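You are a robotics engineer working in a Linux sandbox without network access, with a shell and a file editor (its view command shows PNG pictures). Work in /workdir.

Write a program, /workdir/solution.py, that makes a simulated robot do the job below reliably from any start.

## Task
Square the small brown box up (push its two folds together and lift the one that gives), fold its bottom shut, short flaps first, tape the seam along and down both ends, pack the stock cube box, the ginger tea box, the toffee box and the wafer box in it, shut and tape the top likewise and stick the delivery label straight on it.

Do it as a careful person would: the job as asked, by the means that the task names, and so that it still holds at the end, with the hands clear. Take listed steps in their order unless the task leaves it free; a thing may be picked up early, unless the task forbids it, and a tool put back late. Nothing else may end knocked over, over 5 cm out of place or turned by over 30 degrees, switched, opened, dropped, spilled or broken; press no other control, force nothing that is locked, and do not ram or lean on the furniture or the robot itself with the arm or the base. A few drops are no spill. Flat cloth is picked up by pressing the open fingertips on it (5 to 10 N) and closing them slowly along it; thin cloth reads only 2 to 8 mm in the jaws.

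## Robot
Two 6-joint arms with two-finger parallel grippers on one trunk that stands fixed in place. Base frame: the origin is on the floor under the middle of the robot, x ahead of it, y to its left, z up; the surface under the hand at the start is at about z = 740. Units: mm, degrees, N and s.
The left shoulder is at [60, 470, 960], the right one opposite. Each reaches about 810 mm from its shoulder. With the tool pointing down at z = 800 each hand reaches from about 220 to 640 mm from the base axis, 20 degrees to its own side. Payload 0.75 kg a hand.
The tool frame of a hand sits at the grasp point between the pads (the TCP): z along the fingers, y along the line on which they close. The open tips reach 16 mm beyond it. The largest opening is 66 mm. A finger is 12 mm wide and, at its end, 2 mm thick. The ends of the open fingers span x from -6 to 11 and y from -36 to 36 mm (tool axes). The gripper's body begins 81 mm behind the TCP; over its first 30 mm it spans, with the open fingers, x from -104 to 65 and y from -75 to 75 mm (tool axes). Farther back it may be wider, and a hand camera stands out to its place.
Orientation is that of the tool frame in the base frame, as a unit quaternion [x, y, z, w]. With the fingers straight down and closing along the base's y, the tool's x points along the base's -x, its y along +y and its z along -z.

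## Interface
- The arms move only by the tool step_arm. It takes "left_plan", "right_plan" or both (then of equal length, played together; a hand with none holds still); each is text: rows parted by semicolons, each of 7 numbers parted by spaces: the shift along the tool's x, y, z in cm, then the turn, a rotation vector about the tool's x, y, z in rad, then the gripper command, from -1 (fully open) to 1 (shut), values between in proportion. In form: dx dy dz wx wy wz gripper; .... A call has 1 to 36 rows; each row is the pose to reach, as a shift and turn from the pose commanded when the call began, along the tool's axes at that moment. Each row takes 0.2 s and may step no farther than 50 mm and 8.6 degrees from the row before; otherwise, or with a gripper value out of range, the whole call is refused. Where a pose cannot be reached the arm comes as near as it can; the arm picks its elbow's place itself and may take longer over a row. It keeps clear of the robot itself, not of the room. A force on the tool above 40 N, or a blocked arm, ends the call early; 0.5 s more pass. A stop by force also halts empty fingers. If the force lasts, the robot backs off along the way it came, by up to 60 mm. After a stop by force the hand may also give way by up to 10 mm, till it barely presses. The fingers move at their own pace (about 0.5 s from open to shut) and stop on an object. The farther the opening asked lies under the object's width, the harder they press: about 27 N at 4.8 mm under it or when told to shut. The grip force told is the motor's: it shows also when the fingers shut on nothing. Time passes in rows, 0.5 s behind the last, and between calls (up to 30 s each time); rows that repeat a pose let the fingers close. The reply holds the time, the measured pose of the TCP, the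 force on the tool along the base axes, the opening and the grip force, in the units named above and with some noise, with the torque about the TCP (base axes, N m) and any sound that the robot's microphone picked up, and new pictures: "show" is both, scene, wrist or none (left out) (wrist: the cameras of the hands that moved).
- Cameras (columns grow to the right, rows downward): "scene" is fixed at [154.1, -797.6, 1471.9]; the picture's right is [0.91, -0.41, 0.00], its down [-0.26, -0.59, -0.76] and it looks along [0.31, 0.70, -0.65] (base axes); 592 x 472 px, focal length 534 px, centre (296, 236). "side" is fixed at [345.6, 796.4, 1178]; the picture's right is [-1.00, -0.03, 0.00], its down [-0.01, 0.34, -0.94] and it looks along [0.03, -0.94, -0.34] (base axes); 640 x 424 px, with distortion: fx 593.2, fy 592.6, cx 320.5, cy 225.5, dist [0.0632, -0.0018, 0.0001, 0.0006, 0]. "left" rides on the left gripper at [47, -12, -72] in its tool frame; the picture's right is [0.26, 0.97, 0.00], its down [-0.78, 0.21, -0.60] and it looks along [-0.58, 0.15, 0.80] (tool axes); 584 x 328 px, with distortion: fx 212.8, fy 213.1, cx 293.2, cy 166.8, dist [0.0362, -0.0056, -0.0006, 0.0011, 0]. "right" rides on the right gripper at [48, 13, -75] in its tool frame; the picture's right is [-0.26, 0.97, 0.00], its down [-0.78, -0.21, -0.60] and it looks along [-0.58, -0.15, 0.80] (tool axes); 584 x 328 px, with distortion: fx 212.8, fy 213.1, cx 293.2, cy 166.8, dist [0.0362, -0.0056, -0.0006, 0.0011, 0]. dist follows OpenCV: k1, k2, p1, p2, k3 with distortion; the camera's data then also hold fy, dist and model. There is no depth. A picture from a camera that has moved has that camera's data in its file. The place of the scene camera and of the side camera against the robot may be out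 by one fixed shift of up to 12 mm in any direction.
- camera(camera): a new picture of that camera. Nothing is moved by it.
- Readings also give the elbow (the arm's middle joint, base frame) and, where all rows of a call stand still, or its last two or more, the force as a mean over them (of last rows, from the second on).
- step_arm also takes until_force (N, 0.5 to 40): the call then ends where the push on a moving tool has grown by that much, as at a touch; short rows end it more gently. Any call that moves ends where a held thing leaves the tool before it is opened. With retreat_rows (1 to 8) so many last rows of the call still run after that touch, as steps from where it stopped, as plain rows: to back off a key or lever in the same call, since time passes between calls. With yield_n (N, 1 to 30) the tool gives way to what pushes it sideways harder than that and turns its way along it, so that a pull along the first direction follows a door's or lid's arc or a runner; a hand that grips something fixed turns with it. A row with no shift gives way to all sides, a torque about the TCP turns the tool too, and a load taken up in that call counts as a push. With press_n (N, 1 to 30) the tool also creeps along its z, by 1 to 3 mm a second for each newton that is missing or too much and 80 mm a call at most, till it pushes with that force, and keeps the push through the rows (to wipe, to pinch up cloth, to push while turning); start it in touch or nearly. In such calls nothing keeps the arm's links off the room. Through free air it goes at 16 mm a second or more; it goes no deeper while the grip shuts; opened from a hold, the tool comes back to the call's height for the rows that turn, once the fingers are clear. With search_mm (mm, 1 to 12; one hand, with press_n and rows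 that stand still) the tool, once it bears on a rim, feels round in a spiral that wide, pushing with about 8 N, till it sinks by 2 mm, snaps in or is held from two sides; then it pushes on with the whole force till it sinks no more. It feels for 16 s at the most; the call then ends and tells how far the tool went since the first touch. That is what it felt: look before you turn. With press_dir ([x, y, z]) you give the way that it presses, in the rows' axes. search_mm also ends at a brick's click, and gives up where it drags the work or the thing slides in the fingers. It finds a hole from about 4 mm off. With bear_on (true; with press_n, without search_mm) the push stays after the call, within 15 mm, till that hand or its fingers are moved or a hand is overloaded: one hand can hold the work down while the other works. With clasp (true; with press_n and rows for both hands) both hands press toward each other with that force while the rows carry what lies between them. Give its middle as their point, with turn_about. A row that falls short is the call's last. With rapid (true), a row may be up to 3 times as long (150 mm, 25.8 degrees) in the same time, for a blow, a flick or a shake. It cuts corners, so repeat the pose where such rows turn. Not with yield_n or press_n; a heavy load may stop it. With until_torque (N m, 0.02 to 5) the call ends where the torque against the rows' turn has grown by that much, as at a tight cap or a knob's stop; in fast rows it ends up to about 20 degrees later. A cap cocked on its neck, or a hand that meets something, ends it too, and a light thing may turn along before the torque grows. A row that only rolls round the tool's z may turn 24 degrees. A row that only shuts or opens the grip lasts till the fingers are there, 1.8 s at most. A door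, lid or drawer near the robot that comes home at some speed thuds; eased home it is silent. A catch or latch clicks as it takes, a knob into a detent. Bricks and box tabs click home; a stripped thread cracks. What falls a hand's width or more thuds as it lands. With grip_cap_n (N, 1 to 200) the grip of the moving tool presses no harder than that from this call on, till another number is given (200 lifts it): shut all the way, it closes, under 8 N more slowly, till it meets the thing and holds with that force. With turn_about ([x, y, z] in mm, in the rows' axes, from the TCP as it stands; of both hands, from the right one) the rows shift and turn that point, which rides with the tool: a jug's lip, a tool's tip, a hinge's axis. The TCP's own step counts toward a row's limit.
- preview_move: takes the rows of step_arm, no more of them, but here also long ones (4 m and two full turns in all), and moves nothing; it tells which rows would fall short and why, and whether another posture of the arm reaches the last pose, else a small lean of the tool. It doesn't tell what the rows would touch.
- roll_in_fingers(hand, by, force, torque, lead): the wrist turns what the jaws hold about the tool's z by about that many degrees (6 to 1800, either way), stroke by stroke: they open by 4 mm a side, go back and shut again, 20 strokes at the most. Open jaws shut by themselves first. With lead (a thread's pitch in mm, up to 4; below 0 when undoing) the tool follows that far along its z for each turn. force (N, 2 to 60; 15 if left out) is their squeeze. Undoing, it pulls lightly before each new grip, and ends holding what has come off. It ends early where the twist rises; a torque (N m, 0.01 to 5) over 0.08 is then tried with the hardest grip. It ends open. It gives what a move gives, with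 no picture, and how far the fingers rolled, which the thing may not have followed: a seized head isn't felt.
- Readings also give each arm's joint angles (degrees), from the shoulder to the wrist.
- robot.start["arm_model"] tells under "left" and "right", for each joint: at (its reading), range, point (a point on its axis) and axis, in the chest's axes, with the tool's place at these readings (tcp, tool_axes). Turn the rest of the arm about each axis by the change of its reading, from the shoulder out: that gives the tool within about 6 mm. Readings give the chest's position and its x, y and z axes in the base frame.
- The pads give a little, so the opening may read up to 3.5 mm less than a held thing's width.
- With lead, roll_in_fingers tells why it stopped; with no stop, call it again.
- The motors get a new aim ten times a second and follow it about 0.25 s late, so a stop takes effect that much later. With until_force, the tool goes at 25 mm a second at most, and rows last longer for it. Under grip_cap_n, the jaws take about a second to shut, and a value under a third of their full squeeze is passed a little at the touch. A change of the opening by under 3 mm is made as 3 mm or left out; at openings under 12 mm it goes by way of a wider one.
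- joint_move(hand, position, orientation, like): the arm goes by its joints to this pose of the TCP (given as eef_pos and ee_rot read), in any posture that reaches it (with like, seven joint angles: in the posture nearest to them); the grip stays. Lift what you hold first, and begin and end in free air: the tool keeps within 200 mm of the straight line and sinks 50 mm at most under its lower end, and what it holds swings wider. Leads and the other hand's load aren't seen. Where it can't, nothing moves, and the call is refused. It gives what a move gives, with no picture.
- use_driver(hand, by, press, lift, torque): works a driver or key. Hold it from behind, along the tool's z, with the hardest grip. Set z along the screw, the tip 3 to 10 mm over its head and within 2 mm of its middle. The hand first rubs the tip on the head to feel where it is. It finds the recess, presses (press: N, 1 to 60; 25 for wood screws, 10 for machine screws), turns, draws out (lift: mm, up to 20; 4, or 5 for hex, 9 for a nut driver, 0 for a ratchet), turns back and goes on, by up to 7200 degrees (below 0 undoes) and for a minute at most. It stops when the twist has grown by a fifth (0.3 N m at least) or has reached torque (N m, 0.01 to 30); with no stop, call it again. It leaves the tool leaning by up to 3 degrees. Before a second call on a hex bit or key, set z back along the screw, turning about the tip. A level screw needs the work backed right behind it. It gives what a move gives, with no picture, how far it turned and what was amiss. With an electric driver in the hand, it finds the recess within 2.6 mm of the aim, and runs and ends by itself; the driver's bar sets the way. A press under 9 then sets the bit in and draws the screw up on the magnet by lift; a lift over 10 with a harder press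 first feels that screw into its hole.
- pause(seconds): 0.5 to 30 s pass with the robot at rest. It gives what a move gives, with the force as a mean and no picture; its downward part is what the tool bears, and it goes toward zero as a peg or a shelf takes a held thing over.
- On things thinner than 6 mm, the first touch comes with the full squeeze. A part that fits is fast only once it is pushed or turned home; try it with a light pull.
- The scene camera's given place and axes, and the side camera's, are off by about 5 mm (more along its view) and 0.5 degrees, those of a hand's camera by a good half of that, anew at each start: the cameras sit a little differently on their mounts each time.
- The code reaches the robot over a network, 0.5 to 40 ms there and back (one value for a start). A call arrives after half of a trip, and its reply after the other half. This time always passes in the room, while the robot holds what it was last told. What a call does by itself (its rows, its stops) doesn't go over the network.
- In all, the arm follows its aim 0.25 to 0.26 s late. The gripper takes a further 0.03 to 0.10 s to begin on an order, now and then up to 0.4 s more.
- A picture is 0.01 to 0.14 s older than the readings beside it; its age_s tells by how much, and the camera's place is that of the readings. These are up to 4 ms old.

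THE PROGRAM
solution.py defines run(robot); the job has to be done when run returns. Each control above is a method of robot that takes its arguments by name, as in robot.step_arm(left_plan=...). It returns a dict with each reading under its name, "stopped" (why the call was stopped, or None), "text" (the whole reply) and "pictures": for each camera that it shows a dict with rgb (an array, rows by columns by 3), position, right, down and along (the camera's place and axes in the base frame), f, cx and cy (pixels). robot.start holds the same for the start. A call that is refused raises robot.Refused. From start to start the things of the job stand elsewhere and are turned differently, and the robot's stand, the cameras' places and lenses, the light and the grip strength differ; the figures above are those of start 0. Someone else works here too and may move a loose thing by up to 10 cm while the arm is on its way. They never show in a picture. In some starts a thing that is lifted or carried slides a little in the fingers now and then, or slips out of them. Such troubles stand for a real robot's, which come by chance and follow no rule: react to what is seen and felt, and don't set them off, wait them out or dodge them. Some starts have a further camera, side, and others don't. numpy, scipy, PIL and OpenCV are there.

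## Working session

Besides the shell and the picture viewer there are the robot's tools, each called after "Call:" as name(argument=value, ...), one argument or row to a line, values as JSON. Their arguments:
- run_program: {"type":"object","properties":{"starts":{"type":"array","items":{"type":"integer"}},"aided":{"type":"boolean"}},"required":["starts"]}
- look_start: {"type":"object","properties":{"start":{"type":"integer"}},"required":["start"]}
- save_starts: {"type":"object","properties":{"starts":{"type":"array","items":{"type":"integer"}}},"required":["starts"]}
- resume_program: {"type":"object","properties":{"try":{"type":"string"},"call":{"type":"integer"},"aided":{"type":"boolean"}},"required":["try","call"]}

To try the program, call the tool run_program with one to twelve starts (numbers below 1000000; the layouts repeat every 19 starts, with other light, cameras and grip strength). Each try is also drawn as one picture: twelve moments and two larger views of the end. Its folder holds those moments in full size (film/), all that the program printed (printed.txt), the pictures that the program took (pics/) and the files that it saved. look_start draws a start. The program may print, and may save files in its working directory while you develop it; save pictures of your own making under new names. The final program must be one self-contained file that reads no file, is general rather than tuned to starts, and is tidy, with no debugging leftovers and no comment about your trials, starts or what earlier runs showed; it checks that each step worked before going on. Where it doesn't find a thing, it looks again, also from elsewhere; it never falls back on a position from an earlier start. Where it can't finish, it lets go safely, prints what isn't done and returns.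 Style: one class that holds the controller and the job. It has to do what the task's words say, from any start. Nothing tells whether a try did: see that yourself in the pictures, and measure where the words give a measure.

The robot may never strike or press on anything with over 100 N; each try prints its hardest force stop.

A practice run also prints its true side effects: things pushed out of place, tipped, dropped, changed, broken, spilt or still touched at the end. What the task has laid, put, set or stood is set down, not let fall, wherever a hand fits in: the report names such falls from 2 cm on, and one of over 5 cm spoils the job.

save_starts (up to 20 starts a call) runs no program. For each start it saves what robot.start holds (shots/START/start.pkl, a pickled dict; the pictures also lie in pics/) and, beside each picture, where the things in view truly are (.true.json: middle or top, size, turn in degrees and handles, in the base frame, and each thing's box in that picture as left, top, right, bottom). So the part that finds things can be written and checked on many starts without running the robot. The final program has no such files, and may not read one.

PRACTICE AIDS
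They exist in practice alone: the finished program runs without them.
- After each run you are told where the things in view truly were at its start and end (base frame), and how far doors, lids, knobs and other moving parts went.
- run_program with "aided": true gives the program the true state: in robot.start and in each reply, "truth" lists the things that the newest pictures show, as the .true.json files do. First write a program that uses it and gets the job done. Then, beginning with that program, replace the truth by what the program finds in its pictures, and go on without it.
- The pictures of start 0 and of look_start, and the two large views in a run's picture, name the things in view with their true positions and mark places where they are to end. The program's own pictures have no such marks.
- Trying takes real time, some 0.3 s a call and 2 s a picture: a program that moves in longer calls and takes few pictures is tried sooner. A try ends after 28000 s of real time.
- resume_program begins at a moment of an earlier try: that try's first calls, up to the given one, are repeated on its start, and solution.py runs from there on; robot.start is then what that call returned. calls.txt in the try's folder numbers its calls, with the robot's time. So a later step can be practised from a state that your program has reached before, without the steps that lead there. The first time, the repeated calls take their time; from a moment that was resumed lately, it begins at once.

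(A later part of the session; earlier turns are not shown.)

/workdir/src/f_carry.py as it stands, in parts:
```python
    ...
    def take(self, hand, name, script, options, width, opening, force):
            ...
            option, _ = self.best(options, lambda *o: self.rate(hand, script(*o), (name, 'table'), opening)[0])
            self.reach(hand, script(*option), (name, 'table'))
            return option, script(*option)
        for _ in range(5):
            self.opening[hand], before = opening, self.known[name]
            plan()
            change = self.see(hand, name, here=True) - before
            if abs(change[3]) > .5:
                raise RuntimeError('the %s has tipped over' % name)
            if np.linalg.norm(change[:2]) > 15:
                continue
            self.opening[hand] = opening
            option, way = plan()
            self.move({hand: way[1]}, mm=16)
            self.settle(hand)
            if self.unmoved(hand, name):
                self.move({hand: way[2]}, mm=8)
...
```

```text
truly, at the start (base frame, mm): small brown box middle [356.0, -196.0, 742.0], turned -115.0 degrees; stock cube box middle [252.0, 14.0, 755.0], turned 0.0 degrees; small brown box inside top [316.0, -177.0, 818.0], turned -115.0 degrees; ginger tea box middle [346.0, 242.0, 760.0], turned 15.0 degrees; toffee box middle [355.0, -10.0, 756.0], turned -8.0 degrees; wafer box middle [325.0, 135.0, 759.0], turned 126.0 degrees; delivery label middle [493.0, 44.0, 815.0], turned -73.0 degrees; small brown box left wall middle [371.0, -164.0, 748.0], turned to 2.0 degrees (shut 90.0, open 0.0); small brown box back wall middle [293.0, -332.0, 751.0], turned to 178.0 degrees (shut 90.0, open 0.0); small brown box left top flap middle [448.0, -200.0,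 748.0], turned to 0.0 degrees (shut 90.0, open 0.0); small brown box front top flap middle [437.0, -234.0, 742.0], turned to 0.0 degrees (shut 90.0, open 0.0); small brown box left bottom flap middle [294.0, -128.0, 748.0], turned to 0.0 degrees (shut 90.0, open 0.0); small brown box front bottom flap middle [276.0, -159.0, 742.0], turned to 0.0 degrees (shut 90.0, open 0.0); small brown box back top flap middle [374.0, -370.0, 751.0], turned to 0.0 degrees (shut 90.0, open 0.0); small brown box back bottom flap middle [213.0, -295.0, 751.0], turned to 0.0 degrees (shut 90.0, open 0.0); label feeder middle [518.0, 51.0, 777.0], turned -73.0 degrees
truly, at the end (base frame, mm): small brown box middle [383.0, -48.0, 792.0], turned -33.0 degrees; stock cube box middle [327.0, -50.0, 762.0], turned -33.0 degrees; small brown box inside top [342.0, -113.0, 748.0], turned -33.0 degrees; ginger tea box middle [409.0, -107.0, 767.0], turned 146.0 degrees; toffee box middle [272.0, -118.0, 763.0], turned -34.0 degrees; wafer box middle [368.0, -175.0, 766.0], turned 145.0 degrees; delivery label middle [346.0, -109.0, 845.0], turned -124.0 degrees; red tape gun middle [405.0, -576.0, 769.0], turned 24.0 degrees; small brown box back top flap middle [322.0, -146.0, 843.0], turned to 90.2 degrees (shut 90.0, open 0.0); small brown box back wall middle [301.0, -178.0, 792.0], turned to 90.5 degrees (shut 90.0, open 0.0); small brown box right top flap middle [404.0, -153.0, 839.0], turned to 89.9 degrees (shut 90.0, open 0.0); small brown box right wall middle [436.0, -174.0, 792.0], turned to 89.5 degrees (shut 90.0, open 0.0)
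truly, parts that move: small brown box left wall turns from 90 (shut) to 0 (open) degrees: 2 at the start, 2 to 93 on the way, 89.5 at the end; small brown box back wall turns from 90 (shut) to 0 (open) degrees: 178 at the start, 87 to 178 on the way, 90.5 at the end; small brown box left top flap turns from 90 (shut) to 0 (open) degrees: 0 at the start, 0 to 113 on the way, 89.9 at the end; small brown box front top flap turns from 90 (shut) to 0 (open) degrees: 0 at the start, -20.5 to 90.3 on the way, 90.3 at the end; small brown box left bottom flap turns from 90 (shut) to 0 (open) degrees: 0 at the start, 0 to 117.7 on the way, 89.7 at the end; small brown box front bottom flap turns from 90 (shut) to 0 (open) degrees: 0 at the start, -1.5 to 90.3 on the way, 90 at the end; small brown box back top flap turns from 90 (shut) to 0 (open) degrees: 0 at the start, -24.2 to 90.3 on the way, 90.2 at the end; small brown box back bottom flap turns from 90 (shut) to 0 (open) degrees: 0 at the start, -9.3 to 90.3 on the way, 90 at the end
Could not square the box: a move was stopped in row 7 (left hand): the held thing left the tool; the commanded pose is now the measured one.
The label lies 4 mm and 1 degrees off its place.
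The box is packed, taped and labelled.

start 122: the program ran to its end; ended at 1472 s after 534 calls; force stops 0; side effects: none; picture: runs/091_start122/film.png
truly, at the start (base frame, mm): small brown box middle [414.0, -150.0, 742.0], turned -74.0 degrees; stock cube box middle [296.0, 34.0, 755.0], turned 16.0 degrees; small brown box inside top [371.0, -163.0, 818.0], turned -74.0 degrees; ginger tea box middle [241.0, 159.0, 760.0], turned -3.0 degrees; toffee box middle [415.0, 35.0, 756.0], turned -84.0 degrees; wafer box middle [404.0, 218.0, 759.0], turned 154.0 degrees; delivery label middle [540.0, 58.0, 815.0], turned -55.0 degrees; small brown box back wall middle [456.0, -294.0, 751.0], turned to 178.0 degrees (shut 90.0, open 0.0); small brown box back bottom flap middle [371.0, -319.0, 751.0], turned to 0.0 degrees (shut 90.0, open 0.0); small brown box right wall middle [466.0, -328.0, 744.0], turned to 2.0 degrees (shut 90.0, open 0.0); small brown box back top flap middle [541.0, -269.0, 751.0], turned to 0.0 degrees (shut 90.0, open 0.0); small brown box right bottom flap middle [384.0, -351.0, 744.0], turned to -0.0 degrees (shut 90.0, open 0.0); small brown box right top flap middle [547.0, -304.0, 744.0], turned to -0.0 degrees (shut 90.0, open 0.0); small brown box front bottom flap middle [328.0, -175.0, 742.0], turned to 0.0 degrees (shut 90.0, open 0.0); small brown box left wall middle [404.0, -116.0, 748.0], turned to 2.0 degrees (shut 90.0, open 0.0); small brown box front top flap middle [499.0, -125.0, 742.0], turned to 0.0 degrees (shut 90.0, open 0.0)
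truly, at the end (base frame, mm): small brown box middle [308.0, -145.0, 792.0], turned -2.0 degrees; stock cube box middle [252.0, -177.0, 762.0], turned -2.0 degrees; small brown box inside top [305.0, -222.0, 748.0], turned -2.0 degrees; ginger tea box middle [360.0, -263.0, 767.0], turned -180.0 degrees; toffee box middle [253.0, -260.0, 763.0], turned 177.0 degrees; wafer box middle [359.0, -181.0, 766.0], turned -180.0 degrees; delivery label middle [303.0, -206.0, 845.0], turned -92.0 degrees; small brown box back top flap middle [304.0, -260.0, 843.0], turned to 90.2 degrees (shut 90.0, open 0.0); small brown box back wall middle [303.0, -298.0, 792.0], turned to 90.2 degrees (shut 90.0, open 0.0); small brown box right top flap middle [379.0, -224.0, 839.0], turned to 89.9 degrees (shut 90.0, open 0.0); small brown box left top flap middle [232.0, -219.0, 839.0], turned to 89.9 degrees (shut 90.0, open 0.0); small brown box front top flap middle [306.0, -183.0, 843.0], turned to 90.2 degrees (shut 90.0, open 0.0); red tape gun middle [441.0, -519.0, 769.0], turned -4.0 degrees; small brown box right wall middle [417.0, -225.0, 792.0], turned to 89.8 degrees (shut 90.0, open 0.0); small brown box left wall middle [194.0, -218.0, 792.0], turned to 89.8 degrees (shut 90.0, open 0.0); small brown box back bottom flap middle [304.0, -260.0, 742.0], turned to 90.0 degrees (shut 90.0, open 0.0)
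truly, parts that move: small brown box back wall turns from 90 (shut) to 0 (open) degrees: 178 at the start, 89.1 to 178 on the way, 90.2 at the end; small brown box back bottom flap turns from 90 (shut) to 0 (open) degrees: 0 at the start, -10.5 to 90.3 on the way, 90 at the end; small brown box right wall turns from 90 (shut) to 0 (open) degrees: 2 at the start, 2 to 90.9 on the way, 89.8 at the end; small brown box back top flap turns from 90 (shut) to 0 (open) degrees: 0 at the start, -24.5 to 90.3 on the way, 90.2 at the end; small brown box right bottom flap turns from 90 (shut) to 0 (open) degrees: -0 at the start, -0 to 125.2 on the way, 89.7 at the end; small brown box right top flap turns from 90 (shut) to 0 (open) degrees: -0 at the start, -0 to 119.5 on the way, 89.9 at the end; small brown box front bottom flap turns from 90 (shut) to 0 (open) degrees: 0 at the start, -0.9 to 90.3 on the way, 90 at the end; small brown box left wall turns from 90 (shut) to 0 (open) degrees: 2 at the start, 2 to 90.9 on the way, 89.8 at the end
Could not pack 3 of the goods: a move was stopped in row 1 (left hand): the held thing left the tool; the commanded pose is now the measured one.
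The label lies 4 mm and 1 degrees off its place.
The box is packed, taped and labelled.

start 123: the program ran to its end; ended at 1644 s after 563 calls; force stops 0; side effects: none; picture: runs/091_start123/film.png
truly, at the start (base frame, mm): small brown box middle [405.0, -105.0, 742.0], turned -84.0 degrees; stock cube box middle [408.0, 68.0, 755.0], turned 171.0 degrees; small brown box inside top [360.0, -110.0, 818.0], turned -84.0 degrees; ginger tea box middle [328.0, 271.0, 760.0], turned 85.0 degrees; toffee box middle [442.0, 170.0, 756.0], turned 96.0 degrees; wafer box middle [589.0, 260.0, 759.0], turned -172.0 degrees; delivery label middle [610.0, 132.0, 815.0], turned -111.0 degrees; small brown box left bottom flap middle [316.0, -79.0, 748.0], turned to 0.0 degrees (shut 90.0, open 0.0); small brown box front bottom flap middle [316.0, -114.0, 742.0], turned to 0.0 degrees (shut 90.0, open 0.0); small brown box left wall middle [401.0, -70.0, 748.0], turned to 2.0 degrees (shut 90.0, open 0.0); label feeder middle [634.0, 123.0, 777.0], turned -111.0 degrees; small brown box back bottom flap middle [332.0, -264.0, 751.0], turned to 0.0 degrees (shut 90.0, open 0.0); small brown box left top flap middle [485.0, -61.0, 748.0], turned to 0.0 degrees (shut 90.0, open 0.0); small brown box front top flap middle [493.0, -96.0, 742.0], turned to 0.0 degrees (shut 90.0, open 0.0); small brown box back wall middle [420.0, -254.0, 751.0], turned to 178.0 degrees (shut 90.0, open 0.0); small brown box right bottom flap middle [339.0, -298.0, 744.0], turned to -0.0 degrees (shut 90.0, open 0.0)
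truly, at the end (base frame, mm): small brown box middle [415.0, -49.0, 792.0], turned -39.0 degrees; stock cube box middle [353.0, -39.0, 762.0], turned -38.0 degrees; small brown box inside top [367.0, -109.0, 748.0], turned -39.0 degrees; ginger tea box middle [442.0, -107.0, 767.0], turned 141.0 degrees; toffee box middle [306.0, -106.0, 763.0], turned -39.0 degrees; wafer box middle [385.0, -173.0, 766.0], turned 138.0 degrees; delivery label middle [370.0, -110.0, 845.0], turned -128.0 degrees; small brown box back top flap middle [343.0, -140.0, 843.0], turned to 90.2 degrees (shut 90.0, open 0.0); small brown box right top flap middle [424.0, -156.0, 839.0], turned to 90.0 degrees (shut 90.0, open 0.0); small brown box back wall middle [319.0, -169.0, 792.0], turned to 90.5 degrees (shut 90.0, open 0.0); small brown box right wall middle [454.0, -180.0, 792.0], turned to 89.5 degrees (shut 90.0, open 0.0); red tape gun middle [572.0, -416.0, 769.0], turned 19.0 degrees
truly, parts that move: small brown box left bottom flap turns from 90 (shut) to 0 (open) degrees: 0 at the start, 0 to 126.5 on the way, 89.7 at the end; small brown box front bottom flap turns from 90 (shut) to 0 (open) degrees: 0 at the start, -1.5 to 90.3 on the way, 90 at the end; small brown box left wall turns from 90 (shut) to 0 (open) degrees: 2 at the start, 2 to 89.9 on the way, 89.5 at the end; small brown box back bottom flap turns from 90 (shut) to 0 (open) degrees: 0 at the start, -10 to 90.3 on the way, 90 at the end; small brown box left top flap turns from 90 (shut) to 0 (open) degrees: 0 at the start, 0 to 124.9 on the way, 90 at the end; small brown box front top flap turns from 90 (shut) to 0 (open) degrees: 0 at the start, -24.7 to 90.3 on the way, 90.3 at the end; small brown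 box back wall turns from 90 (shut) to 0 (open) degrees: 178 at the start, 90.1 to 178 on the way, 90.5 at the end; small brown box right bottom flap turns from 90 (shut) to 0 (open) degrees: -0 at the start, -0 to 122.1 on the way, 89.7 at the end
Could not shut and tape its bottom: the tape gun keeps slipping.
The label lies 2 mm and 1 degrees off its place.
The box is packed, taped and labelled.

start 125: the program ran to its end; ended at 1407 s after 512 calls; force stops 0; side effects: none; picture: runs/091_start125/film.png
truly, at the start (base frame, mm): small brown box middle [399.0, -94.0, 742.0], turned -107.0 degrees; stock cube box middle [231.0, 85.0, 755.0], turned 1.0 degrees; small brown box inside top [356.0, -81.0, 818.0], turned -107.0 degrees; ginger tea box middle [359.0, 99.0, 760.0], turned 164.0 degrees; toffee box middle [330.0, 294.0, 756.0], turned -62.0 degrees; wafer box middle [295.0, 193.0, 759.0], turned -5.0 degrees; delivery label middle [482.0, 155.0, 815.0], turned -61.0 degrees; label feeder middle [505.0, 167.0, 777.0], turned -61.0 degrees; small brown box left bottom flap middle [328.0, -36.0, 748.0], turned to 0.0 degrees (shut 90.0, open 0.0); small brown box front bottom flap middle [314.0, -68.0, 742.0], turned to 0.0 degrees (shut 90.0, open 0.0); small brown box back bottom flap middle [270.0, -211.0, 751.0], turned to 0.0 degrees (shut 90.0, open 0.0); small brown box left wall middle [409.0, -61.0, 748.0], turned to 2.0 degrees (shut 90.0, open 0.0); small brown box back wall middle [355.0, -237.0, 751.0], turned to 178.0 degrees (shut 90.0, open 0.0); small brown box right bottom flap middle [263.0, -246.0, 744.0], turned to -0.0 degrees (shut 90.0, open 0.0); small brown box right wall middle [344.0, -271.0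, 744.0], turned to 2.0 degrees (shut 90.0, open 0.0); small brown box left top flap middle [491.0, -86.0, 748.0], turned to 0.0 degrees (shut 90.0, open 0.0)
truly, at the end (base frame, mm): small brown box middle [395.0, -42.0, 792.0], turned -33.0 degrees; stock cube box middle [335.0, -39.0, 762.0], turned 146.0 degrees; small brown box inside top [353.0, -106.0, 748.0], turned -33.0 degrees; ginger tea box middle [422.0, -96.0, 767.0], turned 145.0 degrees; toffee box middle [290.0, -115.0, 763.0], turned -32.0 degrees; wafer box middle [373.0, -166.0, 766.0], turned -34.0 degrees; delivery label middle [354.0, -109.0, 845.0], turned -123.0 degrees; red tape gun middle [374.0, -502.0, 769.0], turned 1.0 degrees; small brown box back top flap middle [333.0, -139.0, 843.0], turned to 90.2 degrees (shut 90.0, open 0.0); small brown box back wall middle [312.0, -171.0, 792.0], turned to 90.2 degrees (shut 90.0, open 0.0); small brown box right top flap middle [416.0, -146.0, 839.0], turned to 90.0 degrees (shut 90.0, open 0.0); small brown box right wall middle [448.0, -167.0, 792.0], turned to 89.8 degrees (shut 90.0, open 0.0)
truly, parts that move: small brown box left bottom flap turns from 90 (shut) to 0 (open) degrees: 0 at the start, 0 to 121.9 on the way, 89.7 at the end; small brown box front bottom flap turns from 90 (shut) to 0 (open) degrees: 0 at the start, -1.1 to 90.3 on the way, 90 at the end; small brown box back bottom flap turns from 90 (shut) to 0 (open) degrees: 0 at the start, -10.6 to 90.3 on the way, 90 at the end; small brown box left wall turns from 90 (shut) to 0 (open) degrees: 2 at the start, 2 to 91.8 on the way, 89.8 at the end; small brown box back wall turns from 90 (shut) to 0 (open) degrees: 178 at the start, 88.2 to 178 on the way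, 90.2 at the end; small brown box right bottom flap turns from 90 (shut) to 0 (open) degrees: -0 at the start, -0 to 125 on the way, 89.7 at the end; small brown box right wall turns from 90 (shut) to 0 (open) degrees: 2 at the start, 2 to 91.8 on the way, 89.8 at the end; small brown box left top flap turns from 90 (shut) to 0 (open) degrees: 0 at the start, 0 to 121.6 on the way, 90 at the end
The label lies 1 mm and 0 degrees off its place.
The box is packed, taped and labelled.

start 131: the program ran to its end; ended at 1426 s after 525 calls; force stops 0; side effects: none; picture: runs/091_start131/film.png
truly, at the start (base frame, mm): small brown box middle [460.0, -143.0, 742.0], turned -124.0 degrees; stock cube box middle [283.0, -21.0, 755.0], turned 27.0 degrees; small brown box inside top [423.0, -118.0, 818.0], turned -124.0 degrees; ginger tea box middle [271.0, 144.0, 760.0], turned -119.0 degrees; toffee box middle [459.0, 93.0, 756.0], turned 177.0 degrees; wafer box middle [428.0, 205.0, 759.0], turned 154.0 degrees; delivery label middle [566.0, 138.0, 815.0], turned -107.0 degrees; small brown box back bottom flap middle [303.0, -217.0, 751.0], turned to 0.0 degrees (shut 90.0, open 0.0); small brown box right bottom flap middle [287.0, -249.0, 744.0], turned to -0.0 degrees (shut 90.0, open 0.0); small brown box back wall middle [377.0, -267.0, 751.0], turned to 178.0 degrees (shut 90.0, open 0.0); small brown box left bottom flap middle [410.0, -66.0, 748.0], turned to 0.0 degrees (shut 90.0, open 0.0); small brown box front bottom flap middle [387.0, -93.0, 742.0], turned to 0.0 degrees (shut 90.0, open 0.0); small brown box right wall middle [357.0, -296.0, 744.0], turned to 2.0 degrees (shut 90.0, open 0.0); label feeder middle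 [590.0, 130.0, 777.0], turned -107.0 degrees; small brown box left wall middle [480.0, -113.0, 748.0], turned to 2.0 degrees (shut 90.0, open 0.0); small brown box back top flap middle [451.0, -317.0, 751.0], turned to 0.0 degrees (shut 90.0, open 0.0)
truly, at the end (base frame, mm): small brown box middle [392.0, -47.0, 792.0], turned -34.0 degrees; stock cube box middle [332.0, -47.0, 762.0], turned 146.0 degrees; small brown box inside top [350.0, -111.0, 748.0], turned -34.0 degrees; ginger tea box middle [416.0, -101.0, 767.0], turned 145.0 degrees; toffee box middle [280.0, -113.0, 763.0], turned 146.0 degrees; wafer box middle [376.0, -172.0, 766.0], turned -35.0 degrees; delivery label middle [351.0, -114.0, 845.0], turned -124.0 degrees; red tape gun middle [495.0, -493.0, 769.0], turned 24.0 degrees; small brown box back top flap middle [328.0, -143.0, 843.0], turned to 90.3 degrees (shut 90.0, open 0.0); small brown box back wall middle [307.0, -175.0, 792.0], turned to 90.2 degrees (shut 90.0, open 0.0); small brown box right wall middle [442.0, -173.0, 792.0], turned to 89.8 degrees (shut 90.0, open 0.0); small brown box front top flap middle [371.0, -79.0, 843.0], turned to 90.3 degrees (shut 90.0, open 0.0)
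truly, parts that move: small brown box back bottom flap turns from 90 (shut) to 0 (open) degrees: 0 at the start, -11.7 to 90.3 on the way, 90 at the end; small brown box right bottom flap turns from 90 (shut) to 0 (open) degrees: -0 at the start, -0 to 118.8 on the way, 89.7 at the end; small brown box back wall turns from 90 (shut) to 0 (open) degrees: 178 at the start, 85.9 to 178 on the way, 90.2 at the end; small brown box left bottom flap turns from 90 (shut) to 0 (open) degrees: 0 at the start, 0 to 120 on the way, 89.7 at the end; small brown box front bottom flap turns from 90 (shut) to 0 (open) degrees: 0 at the start, -1.4 to 90.3 on the way, 90 at the end; small brown box right wall turns from 90 (shut) to 0 (open) degrees: 2 at the start, 2 to 94.1 on the way, 89.8 at the end; small brown box left wall turns from 90 (shut) to 0 (open) degrees: 2 at the start, 2 to 94.1 on the way, 89.8 at the end; small brown box back top flap turns from 90 (shut) to 0 (open) degrees: 0 at the start, -24 to 90.3 on the way, 90.3 at the end
The label lies 3 mm and 1 degrees off its place.
The box is packed, taped and labelled.

start 132: the program ran to its end; ended at 1316 s after 477 calls; force stops 0; side effects: none; picture: runs/091_start132/film.png
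truly, at the start (base frame, mm): small brown box middle [397.0, -169.0, 742.0], turned -91.0 degrees; stock cube box middle [330.0, 8.0, 755.0], turned -89.0 degrees; small brown box inside top [353.0, -168.0, 818.0], turned -91.0 degrees; ginger tea box middle [351.0, 223.0, 760.0], turned -37.0 degrees; toffee box middle [477.0, 22.0, 756.0], turned 29.0 degrees; wafer box middle [470.0, 142.0, 759.0], turned 71.0 degrees; delivery label middle [614.0, 124.0, 815.0], turned -114.0 degrees; small brown box back wall middle [394.0, -319.0, 751.0], turned to 178.0 degrees (shut 90.0, open 0.0); small brown box back top flap middle [483.0, -321.0, 751.0], turned to 0.0 degrees (shut 90.0, open 0.0); small brown box back bottom flap middle [305.0, -317.0, 751.0], turned to 0.0 degrees (shut 90.0, open 0.0); small brown box right bottom flap middle [309.0, -353.0, 744.0], turned to -0.0 degrees (shut 90.0, open 0.0); small brown box front top flap middle [486.0, -171.0, 742.0], turned to 0.0 degrees (shut 90.0, open 0.0); small brown box left wall middle [398.0, -134.0, 748.0], turned to 2.0 degrees (shut 90.0, open 0.0); small brown box left top flap middle [483.0, -136.0, 748.0], turned to 0.0 degrees (shut 90.0, open 0.0); small brown box front bottom flap middle [309.0, -167.0, 742.0], turned to 0.0 degrees (shut 90.0, open 0.0); small brown box left bottom flap middle [313.0, -132.0, 748.0], turned to 0.0 degrees (shut 90.0, open 0.0)
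truly, at the end (base frame, mm): small brown box middle [408.0, -48.0, 792.0], turned -33.0 degrees; stock cube box middle [345.0, -51.0, 762.0], turned -34.0 degrees; small brown box inside top [366.0, -112.0, 748.0], turned -33.0 degrees; ginger tea box middle [386.0, -174.0, 767.0], turned -32.0 degrees; toffee box middle [302.0, -118.0, 763.0], turned 147.0 degrees; wafer box middle [430.0, -106.0, 766.0], turned 149.0 degrees; delivery label middle [365.0, -111.0, 845.0], turned -126.0 degrees; red tape gun middle [466.0, -555.0, 769.0], turned 30.0 degrees; small brown box back top flap middle [345.0, -144.0, 843.0], turned to 90.2 degrees (shut 90.0, open 0.0); small brown box back wall middle [324.0, -176.0, 792.0], turned to 90.2 degrees (shut 90.0, open 0.0); small brown box right top flap middle [428.0, -152.0, 839.0], turned to 90.0 degrees (shut 90.0, open 0.0); small brown box right wall middle [460.0, -174.0, 792.0], turned to 89.8 degrees (shut 90.0, open 0.0)
truly, parts that move: small brown box back wall turns from 90 (shut) to 0 (open) degrees: 178 at the start, 89.1 to 178 on the way, 90.2 at the end; small brown box back top flap turns from 90 (shut) to 0 (open) degrees: 0 at the start, -24.8 to 90.3 on the way, 90.2 at the end; small brown box back bottom flap turns from 90 (shut) to 0 (open) degrees: 0 at the start, -8.2 to 90.3 on the way, 90 at the end; small brown box right bottom flap turns from 90 (shut) to 0 (open) degrees: -0 at the start, -0 to 127.1 on the way, 89.7 at the end; small brown box front top flap turns from 90 (shut) to 0 (open) degrees: 0 at the start, -24.8 to 90.3 on the way, 90.3 at the end; small brown box left wall turns from 90 (shut) to 0 (open) degrees: 2 at the start, 2 to 90.9 on the way, 89.8 at the end; small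 brown box left top flap turns from 90 (shut) to 0 (open) degrees: 0 at the start, 0 to 118.9 on the way, 90 at the end; small brown box front bottom flap turns from 90 (shut) to 0 (open) degrees: 0 at the start, -1.4 to 90.3 on the way, 90 at the end
Could not pack 2 of the goods: a move was stopped in row 7 (right hand): the held thing left the tool; the commanded pose is now the measured one.
The label lies 3 mm and 2 degrees off its place.
The box is packed, taped and labelled.
```

```bash
cd /workdir; grep -H "TROUBLE\|TAPED.*False" runs/091_*/log.txt | grep -v "TAPED 0 False" | sed 's/runs.091_start//; s/.log.txt:TROUBLE//; s/RuntimeError//; s/; the commanded pose is now the measured one//' | cut -c1-200; grep -c "thud" runs/091_*/log.txt | grep -v ":0"; cat tools/drops.py | head -20
```

```text
114 199 shut and tape its bottom ('the tape has gaps') ['seal:2104']
118 143 shut and tape its bottom ('a move was stopped in row 19 (right hand): the held thing left the tool') ['seal:2102', 'tape:2045', 'put_back:1412', 'put:1393', 'reach:1064', 'travel:1042', 'play:
118/log.txt:TAPED 1 False
118 233 shut and tape its bottom ('a move is out of reach') ['seal:2102', 'tape:2058', 'roll:2016', 'move:1019']
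118 509 pack 4 of the goods ('a move was stopped in row 9 (right hand): the held thing left the tool') ['pack:1808', 'lift_goods:1446', 'move:1024', 'play:974']
118 651 shut and tape the top ('a move was stopped in row 20 (right hand): the held thing left the tool') ['seal:2102', 'tape:2066', 'put_back:1412', 'put:1393', 'reach:1064', 'travel:1042', 'play:974
120 85 square the box ('a move was stopped in row 7 (left hand): the held thing left the tool') ['square:1654', 'lay_out:1648', 'make_room:1638', 'cleared:1629', '<genexpr>:1629', 'shift_goods:1506', 
122 318 pack 3 of the goods ('a move was stopped in row 1 (left hand): the held thing left the tool') ['pack:1807', 'next_goods:1791', 'shift_goods:1508', 'put:1397', 'settle:1071', 'play:974']
123 186 shut and tape its bottom ('the tape gun keeps slipping') ['seal:2102', 'tape:2047']
123/log.txt:TAPED 1 False
132 257 pack 2 of the goods ('a move was stopped in row 7 (right hand): the held thing left the tool') ['pack:1808', 'lift_goods:1446', 'move:1024', 'play:974']
96/log.txt:TAPED 1 False
96 174 shut and tape its bottom ('the tape has gaps') ['seal:2104']
96/log.txt:TAPED 1 False
runs/091_start118/log.txt:1
import re,glob,sys
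for d in sorted(glob.glob('/workdir/runs/%s*/log.txt'%sys.argv[1])):
    o=[];t0=0;prev=''
    for l in open(d):
        m=re.match(r'(\d+) (\S+) t=(\d+)',l)
        if m:
            t=int(m[3]);prev=l
            if re.search(r'take/jaws',m[2]) and float((re.search(r' g(\d+)',l) or [0,9])[1])>2: o.append('G' if 'gun' in m[2] else 'g');t0=t
            elif re.search(r'(stand_up|tow|peel)/jaws',m[2]) and float((re.search(r' g(\d+)',l) or [0,9])[1])>2: o.append(m[2].split('/')[-2][0]);t0=t
        if 'held thing left' in l and l.startswith('>'): o.append('[%s +%ds z%s w%s]'%(l.split()[1],t-t0,re.search(r'\[\S+ \S+ (\d+)\]',prev)[1],re.search(r' w(\d+)',prev)[1]))
    if o:print(d.split('/')[-2].replace('start',''),''.join(o),end='; ')
```

```bash
cd /workdir && ./lg 091_start96 135 185 'travel|^fit|settle' | cut -c1-150 | head -50; echo; ./lg 091_start114 190 212 'travel|^fit|settle' | cut -c1-150
```

```text
137 tape/roll:2016 R [599 -264 947] e[-2 -1 -6] F[-2 0 -3] w21.8 phi 149 t89 roller [131 1 17] fk [134 -2 12] box [-2 13 0]
138 roll_on/roll:2016 R [588 -263 950] e[7 -11 -3] F[14 -4 -6] w21.8 phi 147 t90 roller [125 0 13] fk [125 0 11] box [-2 13 0]
> 138 heard: rip
139 roll_on/roll:2016 R [594 -266 963] e[5 -9 -6] F[4 -2 -7] w21.8 phi 153 t90 roller [124 -2 46] fk [125 -1 44] box [-2 13 0]
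140 roll_on/roll:2016 R [601 -265 952] e[-1 -1 -1] F[5 0 -5] w21.8 phi 148 t90 roller [135 0 18] fk [136 -2 16] box [-2 13 0]
141 roll_on/roll:2016 R [586 -262 951] e[8 -12 -2] F[12 -4 -6] w22.2 phi 146 t90 roller [125 -2 10] fk [124 -1 11] box [-2 13 0]
142 roll_on/roll:2016 R [594 -267 961] e[6 -11 -8] F[5 -3 -8] w22.6 phi 153 t90 roller [125 -2 43] fk [124 -1 47] box [-2 13 0]
143 roll_on/roll:2016 R [601 -264 950] e[-2 1 -2] F[5 0 -6] w22.6 phi 148 t90 roller [135 -1 17] fk [133 -2 20] box [-2 13 0]
144 roll_on/roll:2016 R [587 -265 952] e[11 -17 0] F[15 -6 -5] w22.6 phi 147 t91 roller [124 -2 17] fk [122 0 24] box [-2 13 0]
145 roll_on/roll:2016 R [592 -266 966] e[6 -12 -3] F[6 -3 -6] w23.3 phi 151 t91 roller [125 -5 41] fk [121 -2 56] box [-2 13 0]
146 tape/roll:2016 R [501 -201 1106] e[1 1 -7] F[5 2 -5] w21.8 phi 108 t90 roller [100 4 75] fk [105 0 73] box [-2 13 0]
148 tape/roll:2016 R [421 -155 1113] e[0 -1 12] F[3 1 6] w21.8 btf 1 fbf 90 ftf 6 phi 95 t90 roller [48 2 65] fk [56 5 63] box [-2 8 0]
> 148 heard: snap, rip, rip
149 seal/tape:2057 L [404 -75 932] e[0 -8 39] F[4 -4 23]
150 tape/roll:2016 R [294 -78 1112] e[0 -1 11] F[2 3 5] w21.8 phi 96 t89 roller [-100 0 66] fk [-97 5 63] box [-2 8 0]
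> 150 heard: rip, rip, rip, rip
151 tape/roll:2016 R [132 -4 1080] e[2 0 -5] F[1 -4 -5] w21.8 phi 50 t93 roller [-137 -6 48] fk [-127 0 54] box [-2 9 0]
152 tape/roll:2016 R [70 59 971] e[1 0 -4] F[2 -4 -2] w21.8 phi 7 t90 roller [-135 -6 45] fk [-129 0 53] box [-2 9 0]
154 roll_on/roll:2016 R [75 52 964] e[-14 4 -3] F[-9 8 -6] w21.8 phi 8 t90 roller [-128 -6 35] fk [-123 3 45] box [-1 8 0]
> 154 heard: rip
155 roll_on/roll:2016 R [78 53 938] e[-9 3 -2] F[-5 3 -3] w21.8 phi 10 t91 roller [-129 -4 3] fk [-123 3 13] box [-1 8 0]
> 155 heard: rip, rip
156 seal/tape/cut/<genexpr>/roll:2016 R [165 -9 1039] e[-4 3 -2] F[-4 6 -4] w22.6 phi 61 t90 roller [-138 -8 -7] fk [-121 1 1] box [-1 8 0]
157 seal/tape/cut/<genexpr>/roll:2016 R [164 -10 1042] e[-9 4 0] F[-7 8 -2] w22.6 phi 59 t91 roller [-133 -8 -2] fk [-114 2 7] box [-1 8 0]
> 157 heard: snap
158 tape/roll:2016 R [138 9 1080] e[1 1 -7] F[0 1 -7] w22.6 phi 61 t90 roller [-172 -11 33] fk [-151 -1 42] box [-1 8 0]
159 seal/tape:2064 L [446 3 1005] e[0 -1 -9] F[1 0 -2] ftf 1
164 put_back/put:1396 R [397 -543 764] e[-1 -1 -1] F[1 -1 -2] w21.8 red t [443 -518 769] y6 t1
166 put_back/put:1398 R [407 -555 766] e[-1 -2 0] F[-3 2 0] w21.8 red t [444 -517 770] y26 t1
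167 put/jaws:1400 R [407 -555 765] e[-1 -1 -1] F[-2 1 1] w43.7 g0
168 put_back/put:1401 R [408 -556 874] e[-1 -2 -2] F[-1 0 -4] w43.7
170 camera small [373 -39 866] y149 t90
TAPED 1 False
TROUBLE 174 shut and tape its bottom RuntimeError('the tape has gaps') ['seal:2104']
MARK T175 call 175
SAW inverted [334 -107 -31 0 90 92 90 90] error [0 -2 0]
TAPED 1 False

190 put/jaws:1400 R [450 -601 766] e[-2 -3 0] F[-3 2 2] w44.0 g0
191 put_back/put:1401 R [449 -601 874] e[-2 -2 -2] F[-1 1 -4] w44.0
TAPED 1 True
TAPED 0 False
TROUBLE 199 shut and tape its bottom RuntimeError('the tape has gaps') ['seal:2104']
MARK T200 call 200
SAW inverted [352 -117 -34 0 90 91 90 92] error [-1 -1 0]
TAPED 1 True
TAPED 0 True
TAPED -1 True
MARK 4 call 213
```

View /workdir/runs/091_start118/film.png

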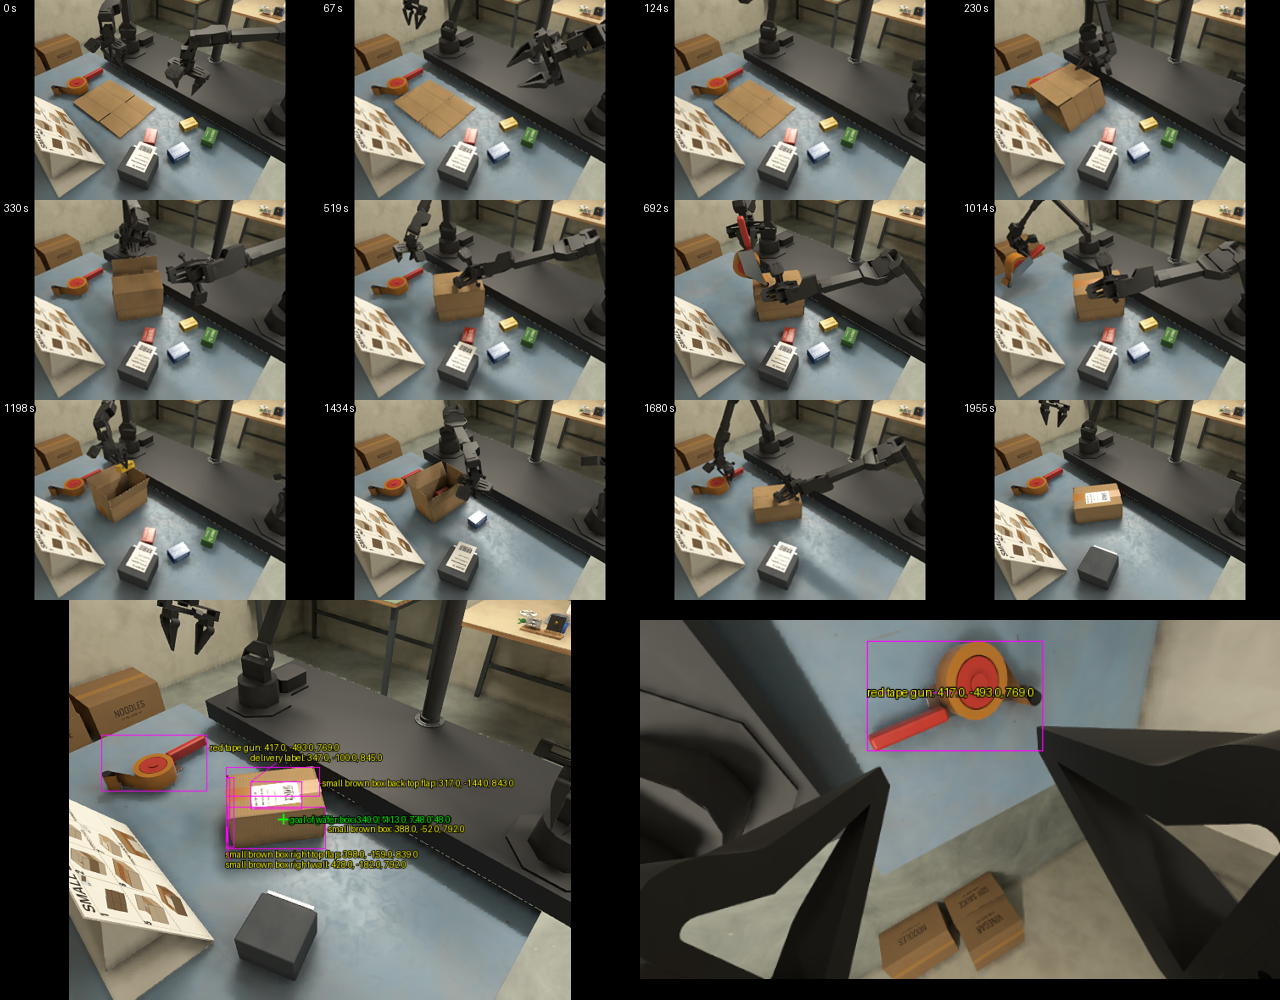

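```bash
cd /workdir && for s in 117 132 125; do grep -A4 "peel/jaws" runs/091_start$s/log.txt | sed -E 's/ t=[0-9]+//' | cut -c1-150; done; grep -A2 "peel/jaws" runs/09[1]*/log.txt runs/08[145]*/log.txt runs/079*/log.txt | grep -c heard; grep "peel/jaws" runs/09[1]*/log.txt runs/08[145]*/log.txt runs/079*/log.txt | wc -l; grep -A2 -h "peel/jaws" runs/09[1]*/log.txt runs/08[145]*/log.txt runs/079*/log.txt | grep heard | sed 's/> [0-9]* //' | sort | uniq -c
```

```text
457 label/peel/jaws:2131 | L [459 205 819] e[0 3 -2] F[-8 5 11] w2.4 g25 | | deliv [520 202 818] y-76 t0
458 label/peel/move:2132 | L [352 174 937] e[-1 0 -3] F[0 0 -2] w0.0 | | deliv [405 173 908] y-78 t32
459 label/lay_label/see/go_to_any/travel:1051 | R [211 -222 1004] e[-0 -1 -2] F[1 3 1] w66.0 |
fit 460 label/lay_label/see/fit:1263 [ 357.2 -114.8 -34.1 -0.6 89.6 91.1 89.2 92. ] hits [131] of [146] doubt 0.3
SAW upright [357 -115 -34 -1 90 91 89 92] error [5 7 1]
455 label/peel/jaws:2131 | L [564 154 821] e[1 -1 1] F[-8 5 8] w1.8 g24 | | deliv [614 124 819] y-114 t0
456 label/peel/move:2132 | L [461 198 939] e[-1 -1 -1] F[0 -0 -3] w0.0 | | deliv [505 171 911] y-116 t32
457 label/lay_label/see/go_to_any/travel:1051 | R [218 -228 1054] e[-0 -1 2] F[2 3 1] w66.0 |
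fit 458 label/lay_label/see/fit:1263 [ 371.3 -109.8 -33.4 -0.3 89.6 90.2 88.9 88.1] hits [130] of [142] doubt 0.3
SAW upright [371 -110 -33 -0 90 90 89 88] error [4 4 -0]
490 label/peel/jaws:2131 | L [429 130 826] e[-1 1 6] F[-7 4 6] w0.6 g31 | | deliv [483 155 820] y-61 t0
491 label/peel/move:2132 | L [333 76 937] e[-1 0 -3] F[1 0 -2] w0.0 | | deliv [381 98 907] y-63 t33
492 label/lay_label/see/go_to_any/travel:1051 | R [188 -228 1048] e[0 1 -4] F[2 3 2] w65.7 |
fit 493 label/lay_label/see/fit:1263 [ 358.2 -111.6 -33.1 0.3 89.3 90.2 89.8 90.1] hits [133] of [144] doubt 0.4
SAW upright [358 -112 -33 0 89 90 90 90] error [4 -4 -0]
0
44
```

```bash
cd /workdir && sed -n 1,62p src/a_geom.py; cat src/z_run.py mk.sh; awk 'length>130{print FILENAME":"FNR": "length}' src/*.py | tr '\n' ' '
```

```text
"""Squares a flat carton, tapes its bottom, packs four small boxes, tapes its top and labels it.

Lengths are in mm, angles in degrees (joint angles in radians), poses are 4 x 4 matrices.
"""
import itertools
import math
import re
from functools import partial

import cv2
import numpy as np
from scipy.ndimage import map_coordinates
from scipy.optimize import minimize
from scipy.spatial.transform import Rotation

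EX, EY, UP = np.eye(3)
TABLE, STAND = 740.0, 175.0


# ------------------------------------------------------------------ geometry

def unit(v):
    return np.asarray(v, float) / np.linalg.norm(v, axis=-1, keepdims=True)


def sin(deg):
    return np.sin(np.radians(deg))


def cos(deg):
    return np.cos(np.radians(deg))


def heading(v):
    return math.degrees(math.atan2(v[1], v[0]))


def wrap(deg, period=360):
    return (deg + period / 2) % period - period / 2


def rot(axis, deg):
    return cv2.Rodrigues(unit(axis) * math.radians(deg))[0]


def rotvec(R):
    return Rotation.from_matrix(R).as_rotvec()


def pose(p=(0, 0, 0), R=np.eye(3)):
    T = np.eye(4)
    T[:3, :3], T[:3, 3] = R, p
    return T


def inv(T):
    return pose(-T[:3, :3].T @ T[:3, 3], T[:3, :3].T)


def apply(T, points):
    return np.asarray(points, float) @ T[:3, :3].T + T[:3, 3]



def run(robot):
    Packer(robot).work()
#!/bin/bash
cat "$@" > /workdir/solution.py && python3 -m py_compile /workdir/solution.py && rm -rf /workdir/__pycache__
src/b_see.py:30: 134 src/b_things.py:105: 131 src/b_ways.py:157: 133 src/b_ways.py:193: 134 src/c_ctrl.py:256: 132 src/d_look.py:12: 134 src/d_look.py:40: 134 src/e_find.py:98: 132 src/e_find.py:115: 135 src/g_job.py:10: 139 src/g_job.py:19: 133 src/g_job.py:46: 134 src/g_job.py:73: 142 src/g_job.py:203: 139 src/g_job.py:213: 132 src/g_job.py:250: 132 src/g_job.py:272: 136 src/g_job.py:297: 135 src/g_job.py:411: 132 src/g_job.py:484: 137 src/g_job.py:546: 132 
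```

```bash
cd /workdir && awk 'length>120' src/*.py | wc -l; python3 -c "import black" 2>&1 | tail -1; python3 -c "import pyflakes" 2>&1 | tail -1; awk 'length>120{print FILENAME":"FNR":"$0}' src/[a-e]*.py | sed 's/^src.//'
```

```text
85
ModuleNotFoundError: No module named 'black'
ModuleNotFoundError: No module named 'pyflakes'
a_geom.py:191:    return sum(weight / 1000 * (np.arange(6) < joints) * np.sum(directions * np.cross(UP, at[..., None, :] - points), -1)
b_see.py:30:    colours[(colours < 2) & (np.abs(hues - SWATCHES[1, 1:]).sum(-1) < .18) & (light > min(1.3 * table, 220))] = COLOURS.index('white')
b_see.py:42:        own = cv2.morphologyEx(own.astype(np.uint8), cv2.MORPH_CLOSE, np.ones((11 if look.startswith('white') else 5,) * 2))
b_things.py:57:    handle = [(x, -18 + s * y, t * z) for x in (-152.5, -23) for y, z in ((11, 11), (7, 16)) for s in (1, -1) for t in (1, -1)]
b_things.py:58:    roll, core = (np.maximum(arc, [-99, edge, -99]) for arc in (gun_arc(54.3, -24) + gun_arc(54.3, 24), gun_arc(37.5, face)))
b_things.py:104:    """How to see a thing: at what height to aim, from how far, how slanted; its further numbers' spread, its ways to rest."""
b_things.py:105:    return dict(solids=solids, look=look, height=height, distance=distance, slant=slant, spread=[40, 40, 20, *extras], rests=rests,
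b_ways.py:30:    """Held lightly by the end of its handle, the gun swings down in the jaws. So it is turned, and laid down nose first."""
b_ways.py:65:    steps = [(-14, 55, slant), (-11, -2, slant), (-5, 8, slant), (26, 14, 36), (45, 27, 43), (14, 32, 43), (-75, 125, 43)]
b_ways.py:72:    The carton only buckles open if it is pushed right at the crease: one tip lies on it and so sets the height of the other.
b_ways.py:81:    return [F @ tip([u, y, z], axes(lean(-EX, slant if k < 7 else 6), y=side * EX), 33 * side) for k, (u, z) in enumerate(steps)]
b_ways.py:92:    lifting, hanging = (flap @ pose(R=rot(EY, a)) @ tip([0, 0, 0], axes(lean(-EY, slant), y=side * EX)) for a in (-18, 0))
b_ways.py:107:        point = rot(EY, angle) @ [0, 0 if short else -55, radius] - rot(EY, max(angle, tilt + 23)) @ [4.5, 0, 22] - sink * UP
b_ways.py:156:                over=[(112, 86, 140), (105, 80, 108)], start=[(104, 77, 100), (104, 51, 94), (56, 51, 94)], along=[(-92, 51, 94)],
b_ways.py:157:                round=[(-108, 58, 94, askew / 2), *[(-128, 66, a, askew) for a in (84, 70, 56)], (-127, 65, 28), (-129, 62, *first)],
b_ways.py:158:                down=[(-129, 53, *first), (-108, 53, *first), (-108, 20, *last)], cut=[(-113, 14, 44), (-112, 5, 56, askew / 3)],
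b_ways.py:165:    steps = [(B, 35, 25), (B, 10, 0), (B, -2, 0), (pose(E[:3, 3], between(B, E, .3)[:3, :3]), -2, 0), (E, -2, 0), (E, 14, 0),
b_ways.py:179:    """One hand's part in turning the box over from B to E: the right holds with spread fingers, the shut left is a pivot."""
b_ways.py:193:    return [B @ tip(apply(hinge(2 - SIDE[hand], a), [0, 0, 77]) + along * EX + 14 * lean(inward, 68) + 6 * lean(inward, 158) + z * UP,
b_ways.py:195:            for a, z in ((start, 40), (start, 4), (start - 5, -6), (-20, -6), (-40, -4), (-58, -3), (-35, 5), (-20, 50))]
b_ways.py:199:    """An open hand pushes a long flap that leans outward by start nearly upright: farther, it would bar the short ones."""
b_ways.py:212:    """The pinch on the label's free end, in the label's frame. Once pinched, that end lies along the fingers: slant 90."""
b_ways.py:217:    return [L @ shifted(grip, d) for d in ([-45, 0, 2], [0, 0, 0], [-15, 0, 12], [-50, 0, 30], [-110, 0, 70], [-110, 0, 120])]
c_ctrl.py:159:            ease, room = min(self.ease(path), 10 * spare), self.clearance(hand, path, (*ignore, 'arm'), opening, held).min()
c_ctrl.py:204:            path = np.vstack([np.linspace(c, d, int(length(c, d) / 12) + 2) for c, d in itertools.pairwise(crossing(a, b))])
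c_ctrl.py:219:            new = np.clip(new, np.maximum(JOINT_LOW, [-1, -.9, .5, -9, -9, -9]), np.minimum(JOINT_HIGH, [1.8, 9, 2.7, 9, 9, 9]))
c_ctrl.py:256:            harmless = jolt and stops < 3 and all(not self.lost(hand) and apart(self.at(hand), self.tool(hand, path[first]))[0] < 30
c_ctrl.py:274:            *path, self.wanted[hand] = np.array([*path, self.wanted[hand]]) * [1, 1, 1, 1, -1, 1] + np.pi * np.sign(rolled)
c_ctrl.py:278:        """Rows build on the last command, which a stop leaves in doubt: this sets it outright, where the robot allows it."""
c_ctrl.py:282:            self.call('joint_move', hand=hand, position=T[:3, 3].tolist(), like=np.insert(np.degrees(aim), 2, 0).tolist(),
c_ctrl.py:299:            row = [*step[:3, 3] / 10, *rotvec(step[:3, :3]), 1 if hand in self.holding else 1 - 2 * self.opening[hand] / OPEN]
c_ctrl.py:332:            count = math.ceil(max(far / 36, turn / 6.8, np.abs(a - b).max() / .2, .5) / (.65 if hand in self.holding else 1))
c_ctrl.py:348:        self.go_to_any(hand, [q for roll in range(0, 360, 45) for q in self.postures(hand, rest @ pose(R=rot(UP, roll)))])
c_ctrl.py:367:        """Lowers a hand until it bears down with this force, and gives how far. Near its shoulder the arm is stiffer."""
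d_look.py:12:            postures = [q for q in self.postures(hand, camera @ inv(self.mount[hand])) if self.ease(q[None]) > 10 and abs(q[4]) > .35]
d_look.py:40:        return dict(view, logs=np.log(cv2.GaussianBlur(rgb, (0, 0), 1) + 12), layers=[*cv2.split(chroma(rgb, .4)), rgb[..., 1] / 500])
d_look.py:115:            _, _, stats, middles = cv2.connectedComponentsWithStats(cv2.erode((evidence(view, look) > 0).astype(np.uint8), None))
e_find.py:42:                places = self.viewpoints(hand, np.r_[x[:2], kind['height']], np.add(kind['distance'], [140 * fallen, wider]),
e_find.py:76:                self.mount[hand] = shifted(MOUNT[hand], errors[9:12]) @ pose(R=cv2.Rodrigues(np.radians(errors[12:]))[0])
e_find.py:98:        places, chosen, views = self.viewpoints(hand, target, (200, 430), (0, 55), ('unseen',), count=1200), [self.wanted[hand]], []
e_find.py:100:            chosen.append(places[np.linalg.norm((places[:, None] - chosen) * [2, 2, 2, 1, 1.5, .7], axis=2).min(1).argmax()])
e_find.py:115:        self.solids['unseen'] = [block(pose(), [STAND, -800, 700], [900, 600, 830]), block(pose(), [640, -800, 700], [900, 600, 1050])]
e_find.py:136:        """Finds the things round the carton: of the patches that have a thing's colour, one that also has its outline."""
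e_find.py:142:            guesses, model = self.spot(views[:4], name, *area), feeder_model if name == 'feeder' else THINGS[name]['model']
```

```bash
cd /workdir && ls && wc src/*.py && cat mk.sh && awk 'length>130 {print FILENAME": "FNR}' src/*.py
```

```text
bak
dev
exp
lg
lt
mk.sh
mk2.sh
pics
runs
shots
solution.py
sq
src
src_old
start0
tools
trs
view
   212   1211   7833 src/a_geom.py
    43    294   1850 src/b_box.py
   100    676   5486 src/b_see.py
   123    887   6235 src/b_things.py
   229   2147  12695 src/b_ways.py
   378   2535  20230 src/c_ctrl.py
   120    927   7908 src/d_look.py
   151   1098   9162 src/e_find.py
   171   1033   9242 src/f_carry.py
   713   4591  39982 src/g_job.py
     4      3     43 src/z_run.py
  2244  15402 120666 total
#!/bin/bash
cat "$@" > /workdir/solution.py && python3 -m py_compile /workdir/solution.py && rm -rf /workdir/__pycache__
src/b_see.py: 30
src/b_things.py: 105
src/b_ways.py: 157
src/b_ways.py: 193
src/c_ctrl.py: 256
src/d_look.py: 12
src/d_look.py: 40
src/e_find.py: 98
src/e_find.py: 115
src/g_job.py: 10
src/g_job.py: 19
src/g_job.py: 46
src/g_job.py: 73
src/g_job.py: 203
src/g_job.py: 213
src/g_job.py: 250
src/g_job.py: 272
src/g_job.py: 297
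src/g_job.py: 411
src/g_job.py: 484
src/g_job.py: 546
```

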